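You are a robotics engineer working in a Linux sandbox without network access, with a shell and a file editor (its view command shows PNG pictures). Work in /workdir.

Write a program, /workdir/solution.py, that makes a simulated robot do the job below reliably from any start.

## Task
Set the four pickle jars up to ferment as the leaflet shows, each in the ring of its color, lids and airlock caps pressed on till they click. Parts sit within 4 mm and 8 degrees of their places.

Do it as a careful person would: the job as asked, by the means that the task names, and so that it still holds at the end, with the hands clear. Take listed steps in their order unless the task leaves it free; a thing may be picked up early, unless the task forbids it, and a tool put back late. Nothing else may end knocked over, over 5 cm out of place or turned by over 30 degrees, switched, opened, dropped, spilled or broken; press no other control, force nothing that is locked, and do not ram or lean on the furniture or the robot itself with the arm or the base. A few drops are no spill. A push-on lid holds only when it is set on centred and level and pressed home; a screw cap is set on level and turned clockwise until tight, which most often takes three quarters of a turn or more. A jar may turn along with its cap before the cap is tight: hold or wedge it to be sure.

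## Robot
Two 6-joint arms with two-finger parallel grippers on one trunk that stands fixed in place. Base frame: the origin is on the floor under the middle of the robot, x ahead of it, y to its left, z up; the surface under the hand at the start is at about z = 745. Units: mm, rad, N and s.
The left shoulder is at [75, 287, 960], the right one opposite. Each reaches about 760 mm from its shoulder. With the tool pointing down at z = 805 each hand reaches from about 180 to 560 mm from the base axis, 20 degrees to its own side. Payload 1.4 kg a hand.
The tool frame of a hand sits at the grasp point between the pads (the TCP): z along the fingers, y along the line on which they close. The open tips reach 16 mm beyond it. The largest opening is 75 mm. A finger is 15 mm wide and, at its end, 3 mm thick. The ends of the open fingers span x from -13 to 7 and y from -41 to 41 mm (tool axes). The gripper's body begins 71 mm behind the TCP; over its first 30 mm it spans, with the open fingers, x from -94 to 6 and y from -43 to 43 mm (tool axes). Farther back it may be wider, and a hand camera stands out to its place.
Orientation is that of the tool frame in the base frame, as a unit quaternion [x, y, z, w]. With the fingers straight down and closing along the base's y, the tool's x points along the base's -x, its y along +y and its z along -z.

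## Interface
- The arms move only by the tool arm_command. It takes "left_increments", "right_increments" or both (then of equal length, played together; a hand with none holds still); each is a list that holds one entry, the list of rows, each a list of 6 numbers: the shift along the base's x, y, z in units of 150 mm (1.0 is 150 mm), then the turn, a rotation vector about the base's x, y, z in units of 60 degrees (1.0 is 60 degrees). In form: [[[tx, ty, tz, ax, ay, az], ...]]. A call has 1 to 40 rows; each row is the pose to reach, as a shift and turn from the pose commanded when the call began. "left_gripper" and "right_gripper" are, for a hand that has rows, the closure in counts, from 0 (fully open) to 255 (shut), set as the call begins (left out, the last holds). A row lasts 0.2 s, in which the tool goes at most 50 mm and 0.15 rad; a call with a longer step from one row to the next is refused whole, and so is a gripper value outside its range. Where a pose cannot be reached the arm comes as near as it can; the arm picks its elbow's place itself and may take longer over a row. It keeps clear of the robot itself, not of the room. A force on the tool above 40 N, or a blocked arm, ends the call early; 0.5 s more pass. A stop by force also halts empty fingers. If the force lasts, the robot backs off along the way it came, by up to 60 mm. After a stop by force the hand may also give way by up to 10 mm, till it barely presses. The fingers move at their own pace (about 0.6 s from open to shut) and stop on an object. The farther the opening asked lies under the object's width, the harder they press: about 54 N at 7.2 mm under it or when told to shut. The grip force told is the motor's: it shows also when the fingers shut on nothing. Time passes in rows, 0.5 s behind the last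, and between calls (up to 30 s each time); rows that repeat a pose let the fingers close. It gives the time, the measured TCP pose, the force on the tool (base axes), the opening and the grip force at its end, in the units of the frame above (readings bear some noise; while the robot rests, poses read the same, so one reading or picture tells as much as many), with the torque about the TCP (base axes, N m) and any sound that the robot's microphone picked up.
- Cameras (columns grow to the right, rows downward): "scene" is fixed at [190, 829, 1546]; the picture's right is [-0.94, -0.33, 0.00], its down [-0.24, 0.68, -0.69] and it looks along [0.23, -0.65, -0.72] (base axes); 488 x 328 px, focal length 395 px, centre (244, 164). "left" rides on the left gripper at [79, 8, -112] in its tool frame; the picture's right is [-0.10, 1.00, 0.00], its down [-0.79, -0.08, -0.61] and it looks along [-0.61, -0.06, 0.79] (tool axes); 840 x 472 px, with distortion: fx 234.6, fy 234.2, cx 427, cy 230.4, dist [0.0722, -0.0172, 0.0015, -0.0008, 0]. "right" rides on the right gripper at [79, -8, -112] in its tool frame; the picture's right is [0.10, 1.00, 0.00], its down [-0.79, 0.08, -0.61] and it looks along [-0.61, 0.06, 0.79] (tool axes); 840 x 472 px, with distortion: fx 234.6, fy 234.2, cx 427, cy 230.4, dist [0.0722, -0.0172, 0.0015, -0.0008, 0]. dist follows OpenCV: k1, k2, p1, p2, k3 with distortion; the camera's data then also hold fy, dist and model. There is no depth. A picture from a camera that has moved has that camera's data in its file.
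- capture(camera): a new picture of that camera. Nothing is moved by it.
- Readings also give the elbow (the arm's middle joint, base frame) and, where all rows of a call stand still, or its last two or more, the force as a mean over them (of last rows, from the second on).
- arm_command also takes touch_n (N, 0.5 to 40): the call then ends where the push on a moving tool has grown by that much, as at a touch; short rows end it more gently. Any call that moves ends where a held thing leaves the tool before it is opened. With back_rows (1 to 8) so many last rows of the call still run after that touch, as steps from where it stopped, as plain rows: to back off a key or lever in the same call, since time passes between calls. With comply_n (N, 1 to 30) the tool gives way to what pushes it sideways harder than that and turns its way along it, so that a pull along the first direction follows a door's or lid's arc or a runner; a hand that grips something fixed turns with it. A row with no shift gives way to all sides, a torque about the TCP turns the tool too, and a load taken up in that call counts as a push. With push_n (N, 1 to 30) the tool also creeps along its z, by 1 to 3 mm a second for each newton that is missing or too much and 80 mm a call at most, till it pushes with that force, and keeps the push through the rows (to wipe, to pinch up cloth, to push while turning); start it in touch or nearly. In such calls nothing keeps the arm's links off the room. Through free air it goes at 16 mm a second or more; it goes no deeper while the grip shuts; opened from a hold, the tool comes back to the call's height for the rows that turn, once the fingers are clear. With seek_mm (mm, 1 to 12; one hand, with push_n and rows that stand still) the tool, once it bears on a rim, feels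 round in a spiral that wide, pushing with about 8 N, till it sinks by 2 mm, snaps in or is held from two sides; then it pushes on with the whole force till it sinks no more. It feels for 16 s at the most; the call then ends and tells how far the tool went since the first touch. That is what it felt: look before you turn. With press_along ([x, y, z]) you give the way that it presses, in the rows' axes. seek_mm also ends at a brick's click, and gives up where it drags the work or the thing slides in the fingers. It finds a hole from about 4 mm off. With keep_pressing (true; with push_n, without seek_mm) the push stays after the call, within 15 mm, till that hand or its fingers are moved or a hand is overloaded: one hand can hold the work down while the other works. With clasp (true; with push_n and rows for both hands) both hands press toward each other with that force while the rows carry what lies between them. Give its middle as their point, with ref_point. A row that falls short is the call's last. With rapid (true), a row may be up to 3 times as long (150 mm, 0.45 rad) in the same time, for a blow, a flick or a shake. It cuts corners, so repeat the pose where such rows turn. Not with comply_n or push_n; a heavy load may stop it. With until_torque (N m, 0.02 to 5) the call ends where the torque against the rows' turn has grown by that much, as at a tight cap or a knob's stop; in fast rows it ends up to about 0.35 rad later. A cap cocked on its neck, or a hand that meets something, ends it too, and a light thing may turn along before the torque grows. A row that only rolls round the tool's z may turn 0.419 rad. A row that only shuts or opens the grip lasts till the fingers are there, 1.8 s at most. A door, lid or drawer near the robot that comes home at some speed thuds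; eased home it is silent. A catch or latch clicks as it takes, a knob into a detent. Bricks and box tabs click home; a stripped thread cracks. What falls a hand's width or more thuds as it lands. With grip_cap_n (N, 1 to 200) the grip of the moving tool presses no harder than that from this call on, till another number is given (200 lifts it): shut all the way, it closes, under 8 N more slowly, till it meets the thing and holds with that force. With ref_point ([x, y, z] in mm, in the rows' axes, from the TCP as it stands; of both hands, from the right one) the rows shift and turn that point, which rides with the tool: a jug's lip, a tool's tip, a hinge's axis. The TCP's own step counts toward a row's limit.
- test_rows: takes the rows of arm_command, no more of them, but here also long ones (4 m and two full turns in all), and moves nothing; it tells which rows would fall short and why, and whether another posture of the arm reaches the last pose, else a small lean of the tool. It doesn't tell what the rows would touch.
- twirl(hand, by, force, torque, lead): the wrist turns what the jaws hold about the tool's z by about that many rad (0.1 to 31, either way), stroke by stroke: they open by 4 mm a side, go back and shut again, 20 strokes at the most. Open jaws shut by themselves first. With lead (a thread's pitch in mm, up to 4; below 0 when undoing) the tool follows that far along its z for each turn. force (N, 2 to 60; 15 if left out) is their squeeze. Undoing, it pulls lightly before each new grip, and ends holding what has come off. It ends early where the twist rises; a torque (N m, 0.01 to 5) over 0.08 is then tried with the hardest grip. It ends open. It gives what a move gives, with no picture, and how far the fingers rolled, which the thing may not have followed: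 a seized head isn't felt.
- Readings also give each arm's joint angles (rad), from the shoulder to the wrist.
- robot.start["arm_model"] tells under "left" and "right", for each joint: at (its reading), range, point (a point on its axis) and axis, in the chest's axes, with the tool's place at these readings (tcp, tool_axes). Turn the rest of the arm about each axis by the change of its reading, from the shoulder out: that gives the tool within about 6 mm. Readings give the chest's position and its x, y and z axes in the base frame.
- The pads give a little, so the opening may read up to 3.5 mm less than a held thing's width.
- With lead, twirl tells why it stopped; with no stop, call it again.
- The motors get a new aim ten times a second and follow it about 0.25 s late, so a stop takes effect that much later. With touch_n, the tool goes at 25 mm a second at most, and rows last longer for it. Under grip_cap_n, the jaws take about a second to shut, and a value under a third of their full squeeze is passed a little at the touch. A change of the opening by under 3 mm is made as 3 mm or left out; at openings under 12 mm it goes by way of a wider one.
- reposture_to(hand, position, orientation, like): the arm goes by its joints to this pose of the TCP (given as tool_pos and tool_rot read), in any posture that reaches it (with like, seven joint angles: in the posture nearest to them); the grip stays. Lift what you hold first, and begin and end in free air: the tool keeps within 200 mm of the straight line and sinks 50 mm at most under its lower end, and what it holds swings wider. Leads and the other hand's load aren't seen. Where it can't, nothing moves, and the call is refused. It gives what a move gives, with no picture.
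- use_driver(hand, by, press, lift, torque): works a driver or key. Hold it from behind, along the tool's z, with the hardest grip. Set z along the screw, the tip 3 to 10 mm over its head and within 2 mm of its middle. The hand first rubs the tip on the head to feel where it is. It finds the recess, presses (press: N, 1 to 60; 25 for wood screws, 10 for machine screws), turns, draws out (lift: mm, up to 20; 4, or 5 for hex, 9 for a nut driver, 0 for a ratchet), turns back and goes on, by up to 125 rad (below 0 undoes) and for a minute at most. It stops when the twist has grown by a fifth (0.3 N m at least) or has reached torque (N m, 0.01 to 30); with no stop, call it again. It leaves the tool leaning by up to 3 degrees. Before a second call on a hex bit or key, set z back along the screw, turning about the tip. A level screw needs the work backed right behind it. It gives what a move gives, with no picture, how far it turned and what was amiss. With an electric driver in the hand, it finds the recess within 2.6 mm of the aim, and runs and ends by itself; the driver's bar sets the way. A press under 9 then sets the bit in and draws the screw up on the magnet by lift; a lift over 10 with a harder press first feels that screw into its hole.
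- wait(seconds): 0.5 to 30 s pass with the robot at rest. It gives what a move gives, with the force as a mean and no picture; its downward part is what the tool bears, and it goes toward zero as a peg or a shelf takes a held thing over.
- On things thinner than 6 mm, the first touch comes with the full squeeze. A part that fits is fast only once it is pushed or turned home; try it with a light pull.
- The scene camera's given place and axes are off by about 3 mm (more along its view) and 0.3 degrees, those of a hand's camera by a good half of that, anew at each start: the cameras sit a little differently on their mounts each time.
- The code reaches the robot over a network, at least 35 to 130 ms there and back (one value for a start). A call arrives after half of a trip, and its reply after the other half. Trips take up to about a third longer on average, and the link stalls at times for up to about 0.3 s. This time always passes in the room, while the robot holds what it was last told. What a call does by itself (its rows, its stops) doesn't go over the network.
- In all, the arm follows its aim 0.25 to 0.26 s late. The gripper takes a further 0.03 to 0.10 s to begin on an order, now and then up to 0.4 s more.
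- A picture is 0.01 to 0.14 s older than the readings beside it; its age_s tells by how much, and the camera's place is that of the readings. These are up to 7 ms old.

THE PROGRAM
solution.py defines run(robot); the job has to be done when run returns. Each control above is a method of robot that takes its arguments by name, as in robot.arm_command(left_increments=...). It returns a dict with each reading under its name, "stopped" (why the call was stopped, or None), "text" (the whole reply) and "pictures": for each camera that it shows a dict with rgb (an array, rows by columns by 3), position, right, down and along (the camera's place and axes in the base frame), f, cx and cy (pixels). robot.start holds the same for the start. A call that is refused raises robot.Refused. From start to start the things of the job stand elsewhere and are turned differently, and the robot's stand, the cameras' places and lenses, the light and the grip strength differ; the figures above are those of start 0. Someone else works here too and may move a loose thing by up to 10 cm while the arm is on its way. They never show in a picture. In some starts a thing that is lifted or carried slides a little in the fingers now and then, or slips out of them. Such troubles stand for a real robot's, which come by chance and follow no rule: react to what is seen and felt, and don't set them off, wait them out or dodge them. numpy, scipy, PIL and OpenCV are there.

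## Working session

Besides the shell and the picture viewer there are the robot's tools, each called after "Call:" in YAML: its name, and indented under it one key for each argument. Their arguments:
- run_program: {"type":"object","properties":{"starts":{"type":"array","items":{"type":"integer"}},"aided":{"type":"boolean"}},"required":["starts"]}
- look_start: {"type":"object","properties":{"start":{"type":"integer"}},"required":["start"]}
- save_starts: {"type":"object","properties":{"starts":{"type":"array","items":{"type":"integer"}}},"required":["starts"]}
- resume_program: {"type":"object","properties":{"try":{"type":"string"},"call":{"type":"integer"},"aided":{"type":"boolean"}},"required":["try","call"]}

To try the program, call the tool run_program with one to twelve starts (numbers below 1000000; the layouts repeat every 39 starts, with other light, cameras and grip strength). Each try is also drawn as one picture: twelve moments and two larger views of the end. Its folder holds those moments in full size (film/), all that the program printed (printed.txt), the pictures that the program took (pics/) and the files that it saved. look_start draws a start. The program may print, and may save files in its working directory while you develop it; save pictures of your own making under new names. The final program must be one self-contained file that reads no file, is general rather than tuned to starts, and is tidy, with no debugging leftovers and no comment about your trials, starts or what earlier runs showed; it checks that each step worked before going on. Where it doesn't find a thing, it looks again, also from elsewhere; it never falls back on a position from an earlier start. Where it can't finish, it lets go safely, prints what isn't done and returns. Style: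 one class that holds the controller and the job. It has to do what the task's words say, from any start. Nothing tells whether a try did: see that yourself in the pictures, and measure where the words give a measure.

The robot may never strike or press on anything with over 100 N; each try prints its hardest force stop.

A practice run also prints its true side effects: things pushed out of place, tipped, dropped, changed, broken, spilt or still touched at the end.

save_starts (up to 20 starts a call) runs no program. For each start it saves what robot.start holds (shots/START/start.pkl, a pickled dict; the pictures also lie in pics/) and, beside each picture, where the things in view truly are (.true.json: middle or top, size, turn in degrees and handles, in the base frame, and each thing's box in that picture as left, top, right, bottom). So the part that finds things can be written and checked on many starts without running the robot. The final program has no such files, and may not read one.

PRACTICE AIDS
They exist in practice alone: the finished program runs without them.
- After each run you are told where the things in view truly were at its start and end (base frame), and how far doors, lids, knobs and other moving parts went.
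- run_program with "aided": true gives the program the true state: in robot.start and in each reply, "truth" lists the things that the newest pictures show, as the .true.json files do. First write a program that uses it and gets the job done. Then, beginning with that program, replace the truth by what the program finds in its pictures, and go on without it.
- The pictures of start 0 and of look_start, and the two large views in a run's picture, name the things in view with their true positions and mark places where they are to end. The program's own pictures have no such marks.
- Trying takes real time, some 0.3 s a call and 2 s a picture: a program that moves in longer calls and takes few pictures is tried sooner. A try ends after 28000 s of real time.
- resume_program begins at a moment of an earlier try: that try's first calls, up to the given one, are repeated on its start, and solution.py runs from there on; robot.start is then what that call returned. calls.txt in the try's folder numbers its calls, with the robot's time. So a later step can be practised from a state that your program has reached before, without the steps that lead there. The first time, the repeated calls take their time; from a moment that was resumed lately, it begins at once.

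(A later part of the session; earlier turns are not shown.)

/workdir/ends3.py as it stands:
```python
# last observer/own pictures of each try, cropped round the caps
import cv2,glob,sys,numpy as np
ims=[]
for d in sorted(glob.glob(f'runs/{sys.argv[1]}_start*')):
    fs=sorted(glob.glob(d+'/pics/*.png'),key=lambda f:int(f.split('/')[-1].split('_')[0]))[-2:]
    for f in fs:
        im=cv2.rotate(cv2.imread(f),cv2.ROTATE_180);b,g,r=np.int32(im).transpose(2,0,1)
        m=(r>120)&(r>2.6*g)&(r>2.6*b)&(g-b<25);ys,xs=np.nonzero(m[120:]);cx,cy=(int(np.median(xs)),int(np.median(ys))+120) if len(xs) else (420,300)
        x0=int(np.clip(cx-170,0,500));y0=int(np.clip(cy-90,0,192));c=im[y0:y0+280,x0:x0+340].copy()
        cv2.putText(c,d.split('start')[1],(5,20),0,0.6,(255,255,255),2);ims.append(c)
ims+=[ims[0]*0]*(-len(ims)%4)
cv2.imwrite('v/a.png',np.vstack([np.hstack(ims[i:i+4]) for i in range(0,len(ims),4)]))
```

Call:
run_program:
  starts: [210557,389512,298348,195999,774762,13029,79356,153230]

```text
start 210557: the program ran to its end; ended at 1158 s after 742 calls; force stops 0; side effects: none; picture: runs/042_start210557/film.png
truly, at the start (base frame, mm): fermenting caddy middle [490.0, 50.0, 762.0], turned -90.0 degrees; cucumber pickle jar middle [562.0, 340.0, 804.0], turned -80.0 degrees; pickling weight middle [472.0, 340.0, 768.0], turned -90.0 degrees; airlock middle [629.0, -344.0, 775.0], turned -81.0 degrees; carrot pickle jar middle [472.0, 430.0, 804.0], turned -105.0 degrees; pickling weight middle [493.0, 251.0, 768.0], turned 75.0 degrees; airlock middle [447.0, -383.0, 775.0], turned -4.0 degrees; cabbage pickle jar middle [631.0, 452.0, 800.0], turned 35.0 degrees; pickling weight middle [349.0, 431.0, 768.0], turned -161.0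 degrees; airlock middle [384.0, -317.0, 785.0], turned 125.0 degrees; lemon pickle jar middle [572.0, 185.0, 800.0], turned -75.0 degrees; pickling weight middle [388.0, 320.0, 768.0], turned -42.0 degrees; airlock middle [483.0, -300.0, 785.0], turned 110.0 degrees; fermenting lid middle [547.0, -141.0, 768.0], turned -84.0 degrees; airlock cap middle [337.0, -146.0, 761.0], turned -17.0 degrees; fermenting lid middle [592.0, -232.0, 768.0], turned -15.0 degrees
truly, at the end (base frame, mm): fermenting caddy middle [490.0, 50.0, 762.0], turned -90.0 degrees; cucumber pickle jar middle [541.0, 100.0, 809.0], turned -140.0 degrees; pickling weight middle [441.0, 100.0, 839.0], turned -120.0 degrees; airlock middle [541.0, 1.0, 886.0], turned -51.0 degrees; carrot pickle jar middle [541.0, 0.0, 809.0], turned -155.0 degrees; pickling weight middle [542.0, -1.0, 839.0], turned 54.0 degrees; airlock middle [441.0, 100.0, 886.0], turned 65.0 degrees; cabbage pickle jar middle [441.0, 99.0, 809.0], turned -6.0 degrees; pickling weight middle [441.0, 0.0, 839.0], turned 139.0 degrees; airlock middle [440.0, 0.0, 886.0], turned 145.0 degrees; lemon pickle jar middle [440.0, 0.0, 809.0], turned -36.0 degrees; pickling weight middle [542.0, 100.0, 839.0], turned -63.0 degrees; airlock middle [541.0, 100.0, 886.0], turned 134.0 degrees; fermenting lid middle [541.0, 0.0, 861.0], turned -83.0 degrees; airlock cap middle [541.0, 100.0, 913.0], turned 53.0 degrees; fermenting lid middle [440.0, 0.0, 861.0], turned 15.0 degrees

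start 389512: the program ran to its end; ended at 1289 s after 804 calls; force stops 0; side effects: none; picture: runs/042_start389512/film.png
truly, at the start (base frame, mm): fermenting caddy middle [490.0, 50.0, 762.0], turned -90.0 degrees; cucumber pickle jar middle [570.0, 351.0, 804.0], turned -78.0 degrees; pickling weight middle [478.0, 328.0, 768.0], turned 136.0 degrees; airlock middle [631.0, -461.0, 760.0], turned 25.0 degrees; carrot pickle jar middle [453.0, 465.0, 804.0], turned -67.0 degrees; pickling weight middle [432.0, 201.0, 765.0], turned -30.0 degrees; airlock middle [482.0, -358.0, 785.0], turned -109.0 degrees; cabbage pickle jar middle [586.0, 476.0, 804.0], turned -115.0 degrees; pickling weight middle [352.0, 415.0, 768.0], turned -94.0 degrees; airlock middle [344.0, -267.0, 785.0], turned 11.0 degrees; lemon pickle jar middle [622.0, 255.0, 804.0], turned -167.0 degrees; pickling weight middle [360.0, 332.0, 768.0], turned -41.0 degrees; airlock middle [325.0, -321.0, 775.0], turned -156.0 degrees; fermenting lid middle [623.0, -123.0, 764.0], turned 146.0 degrees; airlock cap middle [331.0, -137.0, 761.0], turned -177.0 degrees; fermenting lid middle [560.0, -240.0, 768.0], turned -90.0 degrees
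truly, at the end (base frame, mm): fermenting caddy middle [490.0, 50.0, 762.0], turned -90.0 degrees; cucumber pickle jar middle [540.0, 99.0, 809.0], turned -107.0 degrees; pickling weight middle [542.0, -1.0, 839.0], turned 106.0 degrees; airlock middle [441.0, 1.0, 886.0], turned -153.0 degrees; carrot pickle jar middle [541.0, 0.0, 809.0], turned -127.0 degrees; pickling weight middle [438.0, 99.0, 839.0], turned 19.0 degrees; airlock middle [541.0, 0.0, 886.0], turned -90.0 degrees; cabbage pickle jar middle [440.0, 100.0, 809.0], turned -164.0 degrees; pickling weight middle [539.0, 99.0, 839.0], turned -133.0 degrees; airlock middle [540.0, 99.0, 886.0], turned 52.0 degrees; lemon pickle jar middle [441.0, 1.0, 809.0], turned 164.0 degrees; pickling weight middle [440.0, 1.0, 839.0], turned -81.0 degrees; airlock middle [440.0, 100.0, 886.0], turned -65.0 degrees; fermenting lid middle [441.0, 1.0, 861.0], turned 167.0 degrees; airlock cap middle [540.0, 99.0, 913.0], turned -137.0 degrees; fermenting lid middle [440.0, 100.0, 861.0], turned -51.0 degrees

start 298348: the program ran to its end; ended at 1199 s after 752 calls; force stops 0; side effects: none; picture: runs/042_start298348/film.png
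truly, at the start (base frame, mm): fermenting caddy middle [411.0, -111.0, 762.0], turned -88.0 degrees; cucumber pickle jar middle [550.0, 160.0, 804.0], turned -173.0 degrees; pickling weight middle [419.0, 182.0, 768.0], turned 117.0 degrees; airlock middle [387.0, -537.0, 760.0], turned -180.0 degrees; carrot pickle jar middle [428.0, 318.0, 804.0], turned 37.0 degrees; pickling weight middle [391.0, 80.0, 768.0], turned 62.0 degrees; airlock middle [440.0, -559.0, 775.0], turned 27.0 degrees; cabbage pickle jar middle [529.0, 303.0, 804.0], turned -22.0 degrees; pickling weight middle [339.0, 319.0, 768.0], turned 22.0 degrees; airlock middle [275.0, -435.0, 775.0], turned 12.0 degrees; lemon pickle jar middle [581.0, 58.0, 800.0], turned -83.0 degrees; pickling weight middle [346.0, 204.0, 768.0], turned -98.0 degrees; airlock middle [290.0, -508.0, 785.0], turned 31.0 degrees; fermenting lid middle [572.0, -274.0, 764.0], turned 2.0 degrees; airlock cap middle [285.0, -261.0, 758.0], turned -150.0 degrees; fermenting lid middle [549.0, -401.0, 768.0], turned 13.0 degrees
truly, at the end (base frame, mm): fermenting caddy middle [411.0, -111.0, 762.0], turned -88.0 degrees; cucumber pickle jar middle [459.0, -60.0, 809.0], turned 157.0 degrees; pickling weight middle [459.0, -60.0, 839.0], turned 97.0 degrees; airlock middle [363.0, -163.0, 886.0], turned -107.0 degrees; carrot pickle jar middle [463.0, -160.0, 809.0], turned -12.0 degrees; pickling weight middle [463.0, -159.0, 839.0], turned 32.0 degrees; airlock middle [459.0, -60.0, 886.0], turned 87.0 degrees; cabbage pickle jar middle [359.0, -64.0, 809.0], turned -81.0 degrees; pickling weight middle [359.0, -63.0, 839.0], turned -28.0 degrees; airlock middle [463.0, -160.0, 886.0], turned 92.0 degrees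; lemon pickle jar middle [363.0, -163.0, 809.0], turned -112.0 degrees; pickling weight middle [363.0, -164.0, 839.0], turned -137.0 degrees; airlock middle [360.0, -64.0, 886.0], turned 71.0 degrees; fermenting lid middle [363.0, -163.0, 861.0], turned 12.0 degrees; airlock cap middle [360.0, -64.0, 913.0], turned 158.0 degrees; fermenting lid middle [463.0, -160.0, 861.0], turned 43.0 degrees

start 195999: the program ran to its end; ended at 1177 s after 747 calls; force stops 0; side effects: none; picture: runs/042_start195999/film.png
truly, at the start (base frame, mm): fermenting caddy middle [386.0, -10.0, 762.0], turned -90.0 degrees; cucumber pickle jar middle [493.0, 307.0, 804.0], turned 43.0 degrees; pickling weight middle [354.0, 312.0, 768.0], turned -85.0 degrees; airlock middle [440.0, -444.0, 775.0], turned -14.0 degrees; carrot pickle jar middle [337.0, 416.0, 804.0], turned 146.0 degrees; pickling weight middle [372.0, 170.0, 765.0], turned -64.0 degrees; airlock middle [343.0, -434.0, 775.0], turned 87.0 degrees; cabbage pickle jar middle [461.0, 411.0, 804.0], turned -24.0 degrees; pickling weight middle [238.0, 364.0, 768.0], turned 105.0 degrees; airlock middle [541.0, -450.0, 775.0], turned 164.0 degrees; lemon pickle jar middle [527.0, 202.0, 800.0], turned -155.0 degrees; pickling weight middle [274.0, 274.0, 768.0], turned 150.0 degrees; airlock middle [221.0, -367.0, 775.0], turned -6.0 degrees; fermenting lid middle [526.0, -188.0, 765.0], turned -120.0 degrees; airlock cap middle [265.0, -180.0, 761.0], turned -90.0 degrees; fermenting lid middle [460.0, -290.0, 768.0], turned -90.0 degrees
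truly, at the end (base frame, mm): fermenting caddy middle [386.0, -10.0, 762.0], turned -90.0 degrees; cucumber pickle jar middle [436.0, 39.0, 809.0], turned 23.0 degrees; pickling weight middle [437.0, 38.0, 839.0], turned -114.0 degrees; airlock middle [436.0, 39.0, 886.0], turned 45.0 degrees; carrot pickle jar middle [437.0, -61.0, 809.0], turned 86.0 degrees; pickling weight middle [436.0, -60.0, 839.0], turned -59.0 degrees; airlock middle [336.0, 40.0, 886.0], turned 156.0 degrees; cabbage pickle jar middle [336.0, 40.0, 809.0], turned -94.0 degrees; pickling weight middle [336.0, 39.0, 839.0], turned -15.0 degrees; airlock middle [436.0, -61.0, 886.0], turned -146.0 degrees; lemon pickle jar middle [337.0, -60.0, 809.0], turned 152.0 degrees; pickling weight middle [336.0, -61.0, 839.0], turned 150.0 degrees; airlock middle [337.0, -60.0, 886.0], turned 115.0 degrees; fermenting lid middle [337.0, -60.0, 861.0], turned -91.0 degrees; airlock cap middle [436.0, 39.0, 913.0], turned -50.0 degrees; fermenting lid middle [437.0, -61.0, 861.0], turned -60.0 degrees

start 774762: the program ran to its end; ended at 1456 s after 893 calls; force stops 0; side effects: none; picture: runs/042_start774762/film.png
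truly, at the start (base frame, mm): fermenting caddy middle [506.0, 0.0, 762.0], turned -89.0 degrees; cucumber pickle jar middle [626.0, 278.0, 804.0], turned -8.0 degrees; pickling weight middle [519.0, 247.0, 768.0], turned 80.0 degrees; airlock middle [691.0, -399.0, 775.0], turned -37.0 degrees; carrot pickle jar middle [482.0, 368.0, 804.0], turned 79.0 degrees; pickling weight middle [375.0, 146.0, 766.0], turned -2.0 degrees; airlock middle [564.0, -351.0, 785.0], turned 102.0 degrees; cabbage pickle jar middle [632.0, 418.0, 801.0], turned 151.0 degrees; pickling weight middle [400.0, 423.0, 765.0], turned 142.0 degrees; airlock middle [423.0, -336.0, 785.0], turned 91.0 degrees; lemon pickle jar middle [651.0, 169.0, 804.0], turned -154.0 degrees; pickling weight middle [439.0, 276.0, 768.0], turned -93.0 degrees; airlock middle [646.0, -499.0, 760.0], turned -179.0 degrees; fermenting lid middle [628.0, -172.0, 768.0], turned 125.0 degrees; airlock cap middle [435.0, -150.0, 759.0], turned -140.0 degrees; fermenting lid middle [610.0, -290.0, 768.0], turned -90.0 degrees
truly, at the end (base frame, mm): fermenting caddy middle [505.0, 1.0, 762.0], turned -89.0 degrees; cucumber pickle jar middle [555.0, 51.0, 809.0], turned -39.0 degrees; pickling weight middle [457.0, -49.0, 839.0], turned 40.0 degrees; airlock middle [456.0, 50.0, 886.0], turned 15.0 degrees; carrot pickle jar middle [557.0, -49.0, 809.0], turned 33.0 degrees; pickling weight middle [558.0, -48.0, 839.0], turned 11.0 degrees; airlock middle [557.0, -49.0, 886.0], turned 122.0 degrees; cabbage pickle jar middle [456.0, 50.0, 809.0], turned 92.0 degrees; pickling weight middle [456.0, 49.0, 839.0], turned 32.0 degrees; airlock middle [555.0, 51.0, 886.0], turned 132.0 degrees; lemon pickle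 jar middle [456.0, -49.0, 809.0], turned 176.0 degrees; pickling weight middle [554.0, 50.0, 839.0], turned -125.0 degrees; airlock middle [455.0, -49.0, 886.0], turned 174.0 degrees; fermenting lid middle [456.0, 50.0, 861.0], turned 153.0 degrees; airlock cap middle [455.0, -49.0, 913.0], turned -164.0 degrees; fermenting lid middle [456.0, -49.0, 861.0], turned -60.0 degrees
Setback: the weight does not show where it was

start 13029: the program ran to its end; ended at 1306 s after 827 calls; force stops 0; side effects: none; picture: runs/042_start13029/film.png
truly, at the start (base frame, mm): fermenting caddy middle [392.0, 1.0, 762.0], turned -94.0 degrees; cucumber pickle jar middle [564.0, 279.0, 804.0], turned -83.0 degrees; pickling weight middle [453.0, 287.0, 768.0], turned 163.0 degrees; airlock middle [541.0, -420.0, 785.0], turned -57.0 degrees; carrot pickle jar middle [420.0, 379.0, 804.0], turned 48.0 degrees; pickling weight middle [345.0, 176.0, 768.0], turned 108.0 degrees; airlock middle [484.0, -451.0, 775.0], turned 28.0 degrees; cabbage pickle jar middle [521.0, 407.0, 804.0], turned -7.0 degrees; pickling weight middle [334.0, 435.0, 764.0], turned -11.0 degrees; airlock middle [401.0, -393.0, 785.0], turned -166.0 degrees; lemon pickle jar middle [461.0, 200.0, 804.0], turned 159.0 degrees; pickling weight middle [606.0, 419.0, 766.0], turned -133.0 degrees; airlock middle [612.0, -402.0, 775.0], turned -16.0 degrees; fermenting lid middle [576.0, -189.0, 768.0], turned 157.0 degrees; airlock cap middle [364.0, -186.0, 761.0], turned -86.0 degrees; fermenting lid middle [561.0, -304.0, 768.0], turned -95.0 degrees
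truly, at the end (base frame, mm): fermenting caddy middle [392.0, 1.0, 762.0], turned -94.0 degrees; cucumber pickle jar middle [446.0, 47.0, 809.0], turned -102.0 degrees; pickling weight middle [446.0, 46.0, 839.0], turned 132.0 degrees; airlock middle [340.0, -45.0, 886.0], turned -18.0 degrees; carrot pickle jar middle [439.0, -53.0, 809.0], turned -2.0 degrees; pickling weight middle [439.0, -53.0, 839.0], turned 89.0 degrees; airlock middle [439.0, -53.0, 886.0], turned 78.0 degrees; cabbage pickle jar middle [346.0, 53.0, 809.0], turned -48.0 degrees; pickling weight middle [339.0, -45.0, 839.0], turned -54.0 degrees; airlock middle [346.0, 53.0, 886.0], turned -105.0 degrees; lemon pickle jar middle [340.0, -45.0, 809.0], turned 119.0 degrees; pickling weight middle [347.0, 54.0, 839.0], turned 154.0 degrees; airlock middle [446.0, 47.0, 886.0], turned 34.0 degrees; fermenting lid middle [346.0, 53.0, 861.0], turned -162.0 degrees; airlock cap middle [446.0, 47.0, 913.0], turned -75.0 degrees; fermenting lid middle [446.0, 47.0, 861.0], turned -55.0 degrees
Setback: the weight does not show where it was

start 79356: the program ran to its end; ended at 1260 s after 802 calls; force stops 0; side effects: none; picture: runs/042_start79356/film.png
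truly, at the start (base frame, mm): fermenting caddy middle [478.0, -45.0, 762.0], turned -89.0 degrees; cucumber pickle jar middle [558.0, 241.0, 804.0], turned -77.0 degrees; pickling weight middle [476.0, 208.0, 768.0], turned 157.0 degrees; airlock middle [401.0, -496.0, 775.0], turned 154.0 degrees; carrot pickle jar middle [464.0, 327.0, 804.0], turned -102.0 degrees; pickling weight middle [395.0, 129.0, 768.0], turned -52.0 degrees; airlock middle [639.0, -400.0, 775.0], turned -147.0 degrees; cabbage pickle jar middle [553.0, 396.0, 800.0], turned 40.0 degrees; pickling weight middle [318.0, 332.0, 766.0], turned -10.0 degrees; airlock middle [491.0, -412.0, 785.0], turned 82.0 degrees; lemon pickle jar middle [592.0, 136.0, 804.0], turned -88.0 degrees; pickling weight middle [363.0, 214.0, 768.0], turned 164.0 degrees; airlock middle [478.0, -589.0, 760.0], turned -179.0 degrees; fermenting lid middle [568.0, -268.0, 768.0], turned 100.0 degrees; airlock cap middle [355.0, -239.0, 761.0], turned -89.0 degrees; fermenting lid middle [552.0, -345.0, 768.0], turned -89.0 degrees
truly, at the end (base frame, mm): fermenting caddy middle [478.0, -45.0, 762.0], turned -89.0 degrees; cucumber pickle jar middle [528.0, 6.0, 809.0], turned -106.0 degrees; pickling weight middle [526.0, 6.0, 839.0], turned 138.0 degrees; airlock middle [528.0, 5.0, 886.0], turned -145.0 degrees; carrot pickle jar middle [529.0, -94.0, 809.0], turned -151.0 degrees; pickling weight middle [528.0, -94.0, 839.0], turned -81.0 degrees; airlock middle [427.0, 4.0, 886.0], turned -98.0 degrees; cabbage pickle jar middle [428.0, 4.0, 809.0], turned -55.0 degrees; airlock middle [529.0, -94.0, 886.0], turned 133.0 degrees; lemon pickle jar middle [429.0, -96.0, 809.0], turned -129.0 degrees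; pickling weight middle [428.0, -97.0, 839.0], turned 133.0 degrees; airlock middle [429.0, -96.0, 886.0], turned -89.0 degrees; fermenting lid middle [528.0, 6.0, 861.0], turned 138.0 degrees; airlock cap middle [528.0, 5.0, 913.0], turned -29.0 degrees; fermenting lid middle [428.0, 4.0, 861.0], turned -30.0 degrees; airlock cap middle [529.0, -94.0, 913.0], turned -69.0 degrees

start 153230: the program ran to its end; ended at 1445 s after 931 calls; force stops 0; side effects: none; picture: runs/042_start153230/film.png
truly, at the start (base frame, mm): fermenting caddy middle [512.0, -83.0, 762.0], turned 79.0 degrees; cucumber pickle jar middle [613.0, 193.0, 804.0], turned -80.0 degrees; pickling weight middle [489.0, 157.0, 768.0], turned -165.0 degrees; airlock middle [677.0, -451.0, 775.0], turned 14.0 degrees; carrot pickle jar middle [524.0, 283.0, 804.0], turned -105.0 degrees; pickling weight middle [395.0, 121.0, 768.0], turned 17.0 degrees; airlock middle [590.0, -451.0, 785.0], turned 115.0 degrees; cabbage pickle jar middle [650.0, 323.0, 804.0], turned 172.0 degrees; pickling weight middle [412.0, 275.0, 768.0], turned 26.0 degrees; airlock middle [401.0, -418.0, 785.0], turned 82.0 degrees; lemon pickle jar middle [638.0, 107.0, 804.0], turned 80.0 degrees; pickling weight middle [388.0, 195.0, 768.0], turned 110.0 degrees; airlock middle [576.0, -544.0, 775.0], turned 142.0 degrees; fermenting lid middle [614.0, -264.0, 768.0], turned -58.0 degrees; airlock cap middle [381.0, -248.0, 756.0], turned -175.0 degrees; fermenting lid middle [631.0, -358.0, 768.0], turned 27.0 degrees
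truly, at the end (base frame, mm): fermenting caddy middle [512.0, -83.0, 762.0], turned 79.0 degrees; cucumber pickle jar middle [453.0, -123.0, 809.0], turned -124.0 degrees; pickling weight middle [472.0, -26.0, 839.0], turned 174.0 degrees; airlock middle [453.0, -123.0, 886.0], turned 52.0 degrees; carrot pickle jar middle [472.0, -25.0, 809.0], turned -136.0 degrees; pickling weight middle [552.0, -142.0, 839.0], turned -13.0 degrees; airlock middle [472.0, -25.0, 886.0], turned 165.0 degrees; cabbage pickle jar middle [552.0, -142.0, 809.0], turned 130.0 degrees; pickling weight middle [452.0, -123.0, 839.0], turned -13.0 degrees; airlock middle [552.0, -142.0, 886.0], turned 122.0 degrees; lemon pickle jar middle [571.0, -44.0, 809.0], turned 20.0 degrees; pickling weight middle [573.0, -44.0, 839.0], turned 79.0 degrees; airlock middle [571.0, -43.0, 886.0], turned -168.0 degrees; fermenting lid middle [571.0, -44.0, 861.0], turned -35.0 degrees; airlock cap middle [472.0, -25.0, 913.0], turned -122.0 degrees; fermenting lid middle [453.0, -123.0, 861.0], turned 57.0 degrees
Setback: the airlock does not show where it was
Setback: the airlock does not show where it was
```

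```bash
cd /workdir && md5sum solution.py final_041.py && ls -d runs/042_* && python3 ends3.py 042 && for d in runs/042_*; do echo "== $d"; cat $d/printed.txt; done; ls runs/042_start79356
```

```text
c2ff88ec0c67f862e07b43e0dfbd4de6  solution.py
c2ff88ec0c67f862e07b43e0dfbd4de6  final_041.py
runs/042_start13029
runs/042_start153230
runs/042_start195999
runs/042_start210557
runs/042_start298348
runs/042_start389512
runs/042_start774762
runs/042_start79356
== runs/042_start13029
Setback: the weight does not show where it was
== runs/042_start153230
Setback: the airlock does not show where it was
Setback: the airlock does not show where it was
== runs/042_start195999
== runs/042_start210557
== runs/042_start298348
== runs/042_start389512
== runs/042_start774762
Setback: the weight does not show where it was
== runs/042_start79356
calls.txt
film
film.png
pics
printed.txt
solution.py
```

View /workdir/v/a.png

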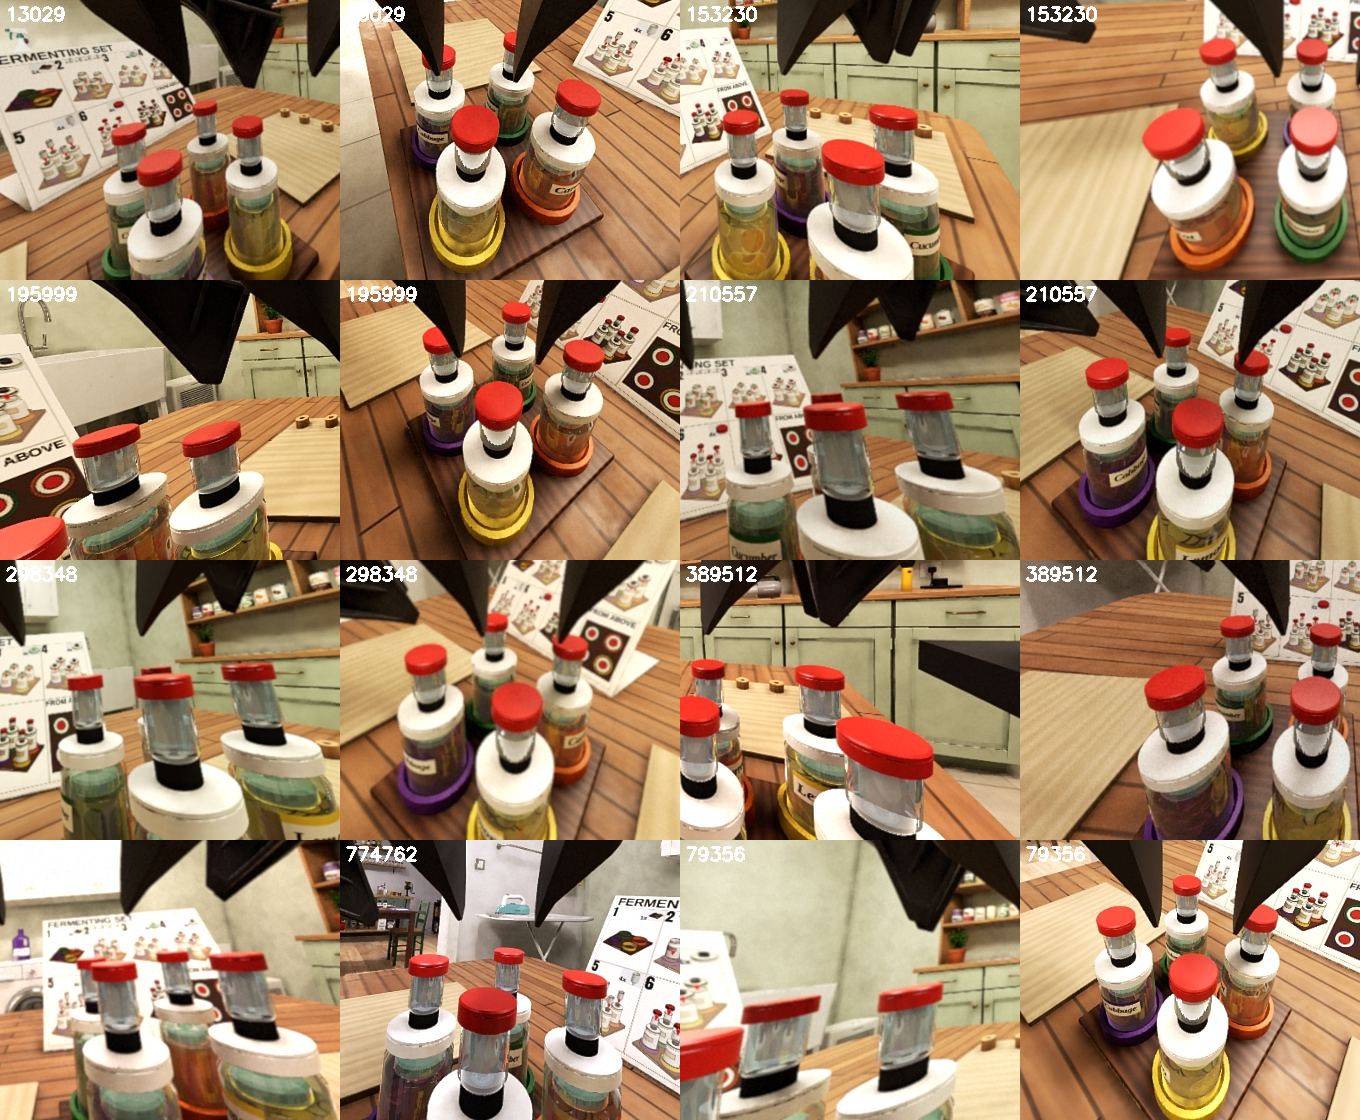

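View /workdir/runs/042_start79356/film.png

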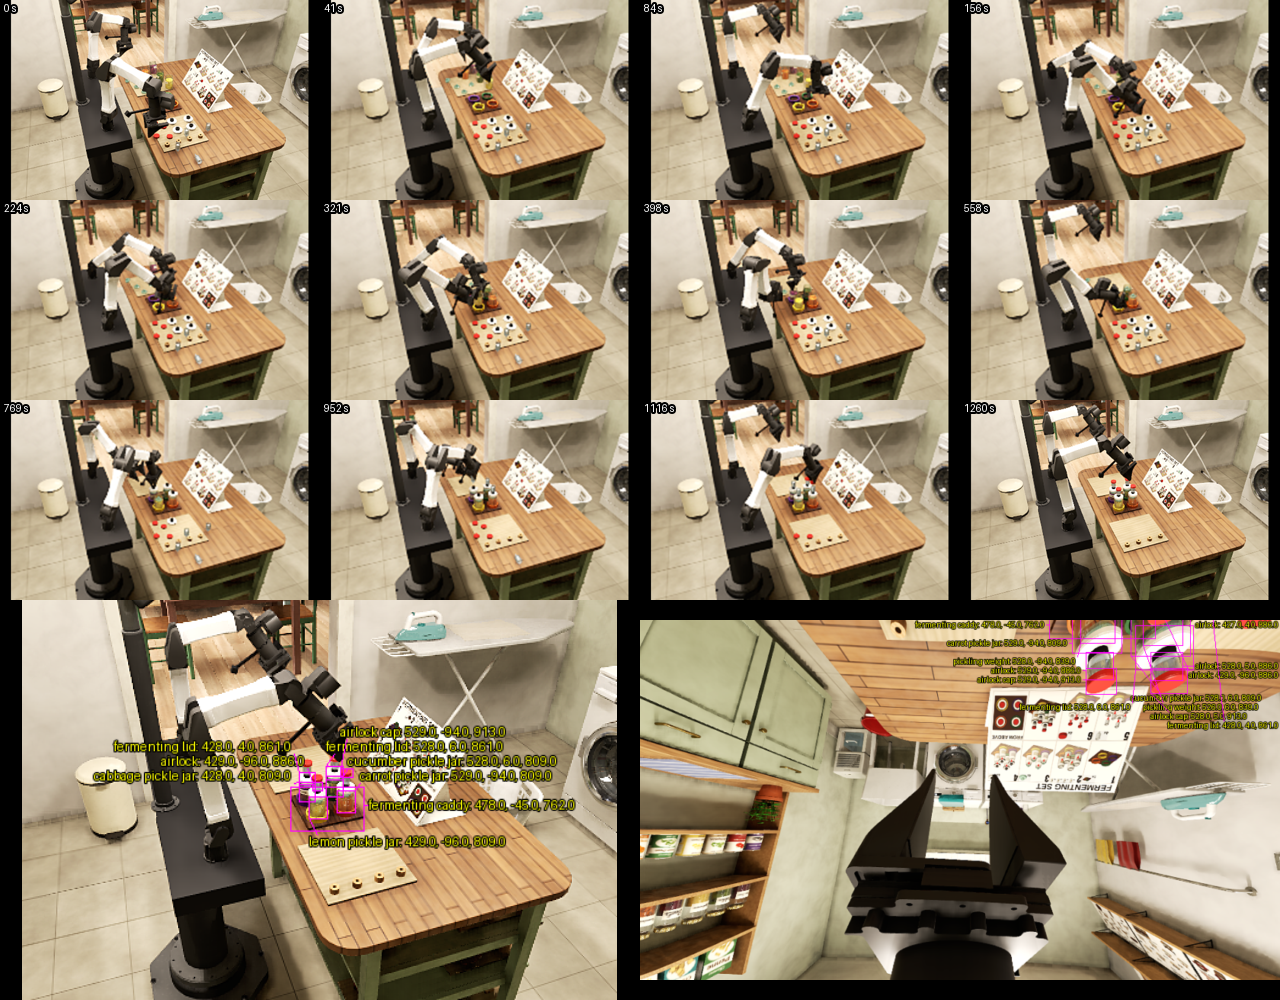

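```bash
cd /workdir && ls runs/042_start79356/pics | grep png | wc -l && ls runs/042_start79356/pics | grep png | tail -60 | tr '\n' ' ' && head -5 runs/042_start79356/calls.txt && for d in runs/041_* runs/042_*; do echo "$d clicks: $(grep -ci click $d/calls.txt)"; done
```

```text
266
640_right.png 644_right.png 649_right.png 655_right.png 656_left.png 658_right.png 659_left.png 669_left.png 670_right.png 674_right.png 679_right.png 685_right.png 686_left.png 688_right.png 689_left.png 691_right.png 692_left.png 704_left.png 705_right.png 711_left.png 713_left.png 715_left.png 722_left.png 727_left.png 728_right.png 730_left.png 731_right.png 743_left.png 744_right.png 748_right.png 753_right.png 761_right.png 762_left.png 764_right.png 765_left.png 767_right.png 768_left.png 770_right.png 771_left.png 783_left.png 784_right.png 788_right.png 790_right.png 795_right.png 803_right.png 804_left.png 806_right.png 807_left.png 809_right.png 810_left.png 820_left.png 821_right.png 825_right.png 830_right.png 835_right.png 836_left.png 838_right.png 839_left.png 852_left.png 853_right.png 1 0.1 s test_rows
2 2.9 s arm_command
3 3.0 s test_rows
4 6.4 s arm_command
5 6.5 s test_rows
runs/041_start346449 clicks: 0
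runs/041_start365703 clicks: 0
runs/041_start402892 clicks: 0
runs/041_start492228 clicks: 0
runs/041_start631346 clicks: 0
runs/041_start642982 clicks: 0
runs/041_start715699 clicks: 0
runs/041_start756916 clicks: 0
runs/042_start13029 clicks: 0
runs/042_start153230 clicks: 0
runs/042_start195999 clicks: 0
runs/042_start210557 clicks: 0
runs/042_start298348 clicks: 0
runs/042_start389512 clicks: 0
runs/042_start774762 clicks: 0
runs/042_start79356 clicks: 0
```

```bash
cd /workdir && python3 - <<'E'
import cv2,glob,numpy as np
d='runs/042_start79356'
t={int(l.split()[0]):float(l.split()[1]) for l in open(d+'/calls.txt')}
fs=sorted(glob.glob(d+'/pics/*.png'),key=lambda f:int(f.split('/')[-1].split('_')[0]))
print(len(fs),[f.split('/')[-1][:-4] for f in fs if 300<int(f.split('/')[-1].split('_')[0])<480])
sel=[f for f in fs if 340<int(f.split('/')[-1].split('_')[0])<480 and 'scene' not in f]
sel=sel[::max(1,len(sel)//12)][:12]
ims=[]
for f in sel:
    im=cv2.rotate(cv2.imread(f),cv2.ROTATE_180); im=cv2.resize(im,(560,315))
    cv2.putText(im,f.split('/')[-1],(5,20),0,0.6,(255,255,255),2); ims.append(im)
ims+=[ims[0]*0]*(-len(ims)%3)
cv2.imwrite('v/b.png',np.vstack([np.hstack(ims[i:i+3]) for i in range(0,len(ims),3)]))
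E
```

```text
266 ['301_right', '302_left', '309_left', '310_right', '314_left', '319_left', '327_left', '328_right', '330_left', '331_right', '337_left', '338_right', '343_left', '348_left', '355_left', '356_right', '358_left', '359_right', '362_left', '363_right', '365_left', '366_right', '368_left', '369_right', '371_left', '372_right', '378_left', '379_right', '386_right', '391_right', '396_right', '397_left', '399_right', '401_left', '403_right', '404_left', '406_right', '407_left', '413_left', '414_right', '418_right', '424_right', '429_right', '430_left', '432_right', '433_left', '435_right', '436_left', '438_right', '439_left', '441_right', '442_left', '444_right', '445_left', '456_left', '457_right', '461_right', '466_right', '471_right', '472_left', '475_right', '476_left', '478_right', '479_left']
```

View /workdir/v/b.png

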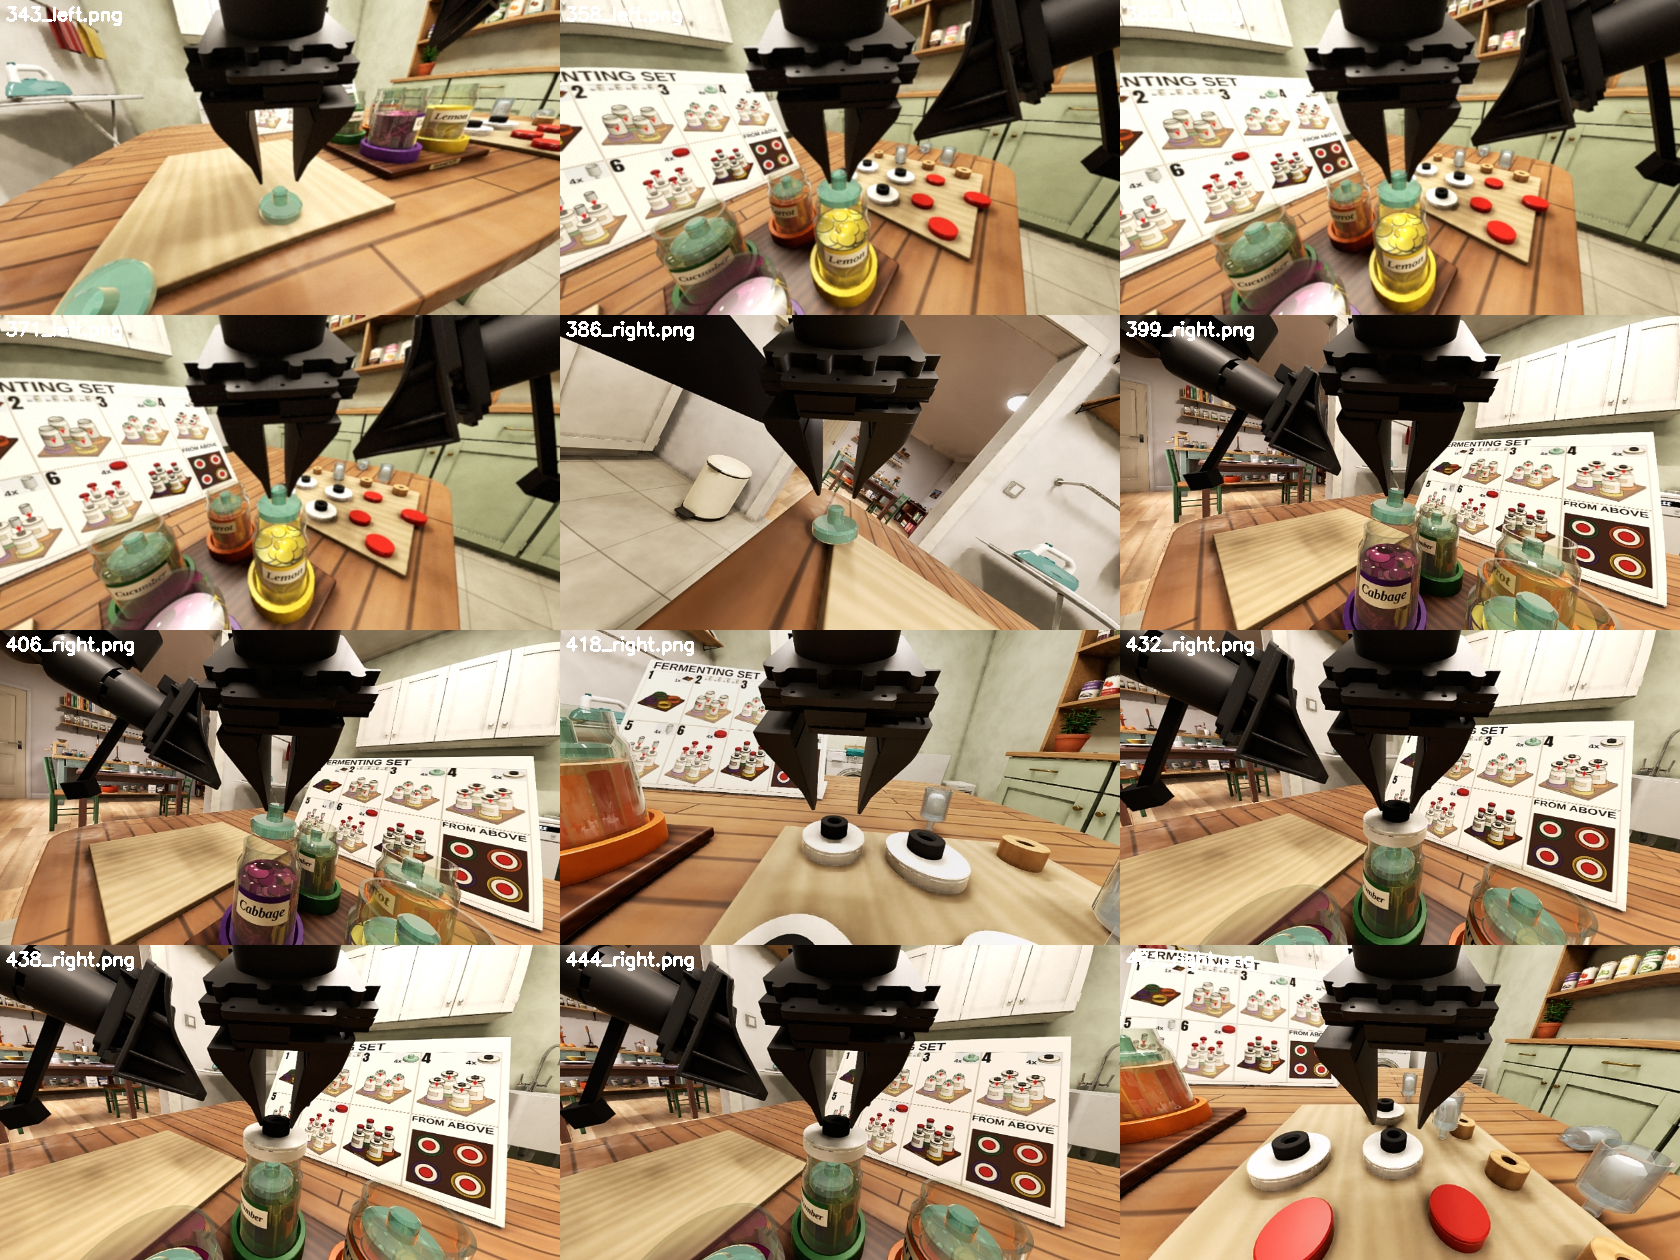

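```bash
cd /workdir && python3 - <<'E'
import cv2,glob,numpy as np
d='runs/042_start79356/pics/'
ims=[]
for n in ['413_left','414_right','456_left','457_right']:
    im=cv2.rotate(cv2.imread(d+n+'.png'),cv2.ROTATE_180)
    cv2.putText(im,n,(5,20),0,0.6,(0,0,255),2); ims.append(im)
cv2.imwrite('v/b.png',np.vstack([np.hstack(ims[i:i+2]) for i in (0,2)]))
E
grep -n -i "click" solution.py; grep -n -i -E "start [0-9]|trial|debug|earlier|open\(|pickle\.|np\.load|imwrite|truth" solution.py; sed -n 1,30p solution.py; grep -n "^class \|^def " solution.py | head -100
```

```text
1341:CLICKING = ("lid", "cap")
1703:        return (unclear or part.kind in CLICKING) and rate(part, views, []).match > 0.2
1956:                if not self.clicked() and abs(part.p[2] - goal.p[2]) < (6 if force > 10 else 12):
1963:    def clicked(self):
1967:        if part.kind in CLICKING:
1968:            return self.clicked()
"""Sets up the fermenting kit: jars into their rings, then weights, lids, airlocks and caps.

Lengths are in mm and angles in rad. A pose is a pair (position, rotation matrix). Every part is a
body of revolution, placed by the middle of its underside (foot) and the direction of its axis.
"""
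import contextlib
import functools
import itertools
from types import SimpleNamespace as Record

import cv2
import numpy as np
from scipy import linalg, ndimage, sparse
from scipy.spatial.transform import Rotation

# ---------------------------------------------------------------------------------- geometry

TABLE, BOARD = 745.0, 755.0
UP = np.array([0.0, 0.0, 1.0])
SIDE = {"left": 1, "right": -1}
Q_MIN = np.array([-2.583, -1.536, 0.45, -1.536, 0.035, -2.059])
Q_MAX = np.array([3.019, 2.059, 3.054, 1.536, 3.107, 2.059])
UPPER_ARM, FOREARM, WRIST_LINK = 264.0, np.array([245.0, 0.0, 60.0]), 74.0
WRIST_TO_TCP = np.array([44.0, 0.0, 166.3])


def copy_of(record, **changes):
    return Record(**{**vars(record), **changes})


27:def copy_of(record, **changes):
31:def norm(v):
35:def unit(v):
39:def turn(axis, angle):
53:def rot(vector):
57:def rotvec(matrix):
61:def turns_along(rotations):
70:def apply(matrix, vector):
74:def angle_between(a, b):
78:def align(a, b):
83:def tool_down(yaw, pitch, bank=0.0):
88:def arm_base(hand):
92:def chain(hand, q):
107:def forward(hand, q):
111:def inverse(hand, p, r):
131:def joint_room(q):
136:def jacobian(hand, q):
142:def project(view, points):
155:def unproject(view, pixels):
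177:def tool_and_arm_torques(hand, q):
186:def gravity_torque(hand, q):
190:def sag(hand, q):
195:def joint_error(hand, error, q, lag):
199:def true_chain(hand, error, q, lag=0.0):
206:def true_pose(hand, error, q, lag=0.0):
210:def motor_angles(hand, error, p, r):
217:def camera_pose(view, error):
225:def feature_tracks(views):
257:def sum_by(index, values, count):
263:def error_slope(view, error):
271:def calibrate(views):
342:def drum(radius, low, high, bore=-1e4, at=(0, 0)):
346:def box(x, y, z):
350:def drum_solids(drums):
361:def shape(blocks, opaque=(), circles=(), walls=(), top=None):
403:def thing_at(kind, p, r=np.eye(3), **more):
409:def obstacle(blocks, p=np.zeros(3), r=np.eye(3), kind="obstacle"):
413:def distance(points, thing, limit=70.0):
429:def corner(a, b):
434:def rim_points(kind):
442:def placed(solids, p, r):
447:def blocked(origin, points, solids):
465:def hand_lofts(hand, opening):
476:def loft_solids(lofts, grow):
487:def hand_points(hand, opening):
500:def links(hand, error, q):
508:def arm_points(hand, error, q, opening, load):
520:def hand_blocks(hand, opening):
525:def arm_obstacles(arm, q, opening, kinds=("obstacle", "keep-out")):
547:def middle(thing):
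551:def twisted(thing, twist):
556:def move_to(thing, pose):
560:def outline(thing, eye):
584:def edge_marks(thing, view, reach, solids):
632:def edge_support(marks, offsets, blur):
640:def search_twist(marks, spread, random):
659:def camera_design(marks, thing):
665:def cover(thing, view, others):
676:def all_marks(thing, views, reach, others):
682:def support(marks):
688:def spread_of(thing, shift, lift, tilt):
694:def search(thing, views, spread, others):
701:def register(view, things, others):
710:def adjust(things, spreads, views, others, priors=None, calibration=None):
781:def tint_table():
794:def tints(names):
799:def colour_code(rgb):
804:def smoothed(rgb, balance):
808:def sample(view, points):
816:def white_balance(views):
826:def unhidden(view, solids):
835:def mask_hands(view):
843:def colour_votes(views, points, table):
853:def tint_maps(views, heights):
859:def patch(x, y):
864:def best_place(kind, layers, yaws):
878:def settle(thing, views, others, spreads):
885:def evidence(thing, views, others):
891:def find_caddy(views):
897:def find_boards(views, top):
912:def find_table(wood):
920:def find_leaflet(wood, bare):
930:def ground_heights(grounds):
940:def cell_of(points):
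945:def core_points(kind):
950:def colour_match(views, points, tint, others):
959:def resting_poses(kind, tint, views, near, heights, others):
978:def rate(part, views, others):
987:def nearest_views(views, point, count):
991:def fit_part(kind, tint, views, near, heights, others):
1020:def without_leaflet(views, leaflet):
1026:def find_parts(wanted, views, hints, area, heights, known):
1063:def footprint(part):
1069:def faintest(part):
1074:def is_gone(part, view, others):
1083:def refit(thing, views, others, spread):
1099:def apart(a, b):
1104:def in_place(part, goal):
1110:def anchor(things, views, heights, calibration):
1142:def grips(kind):
```

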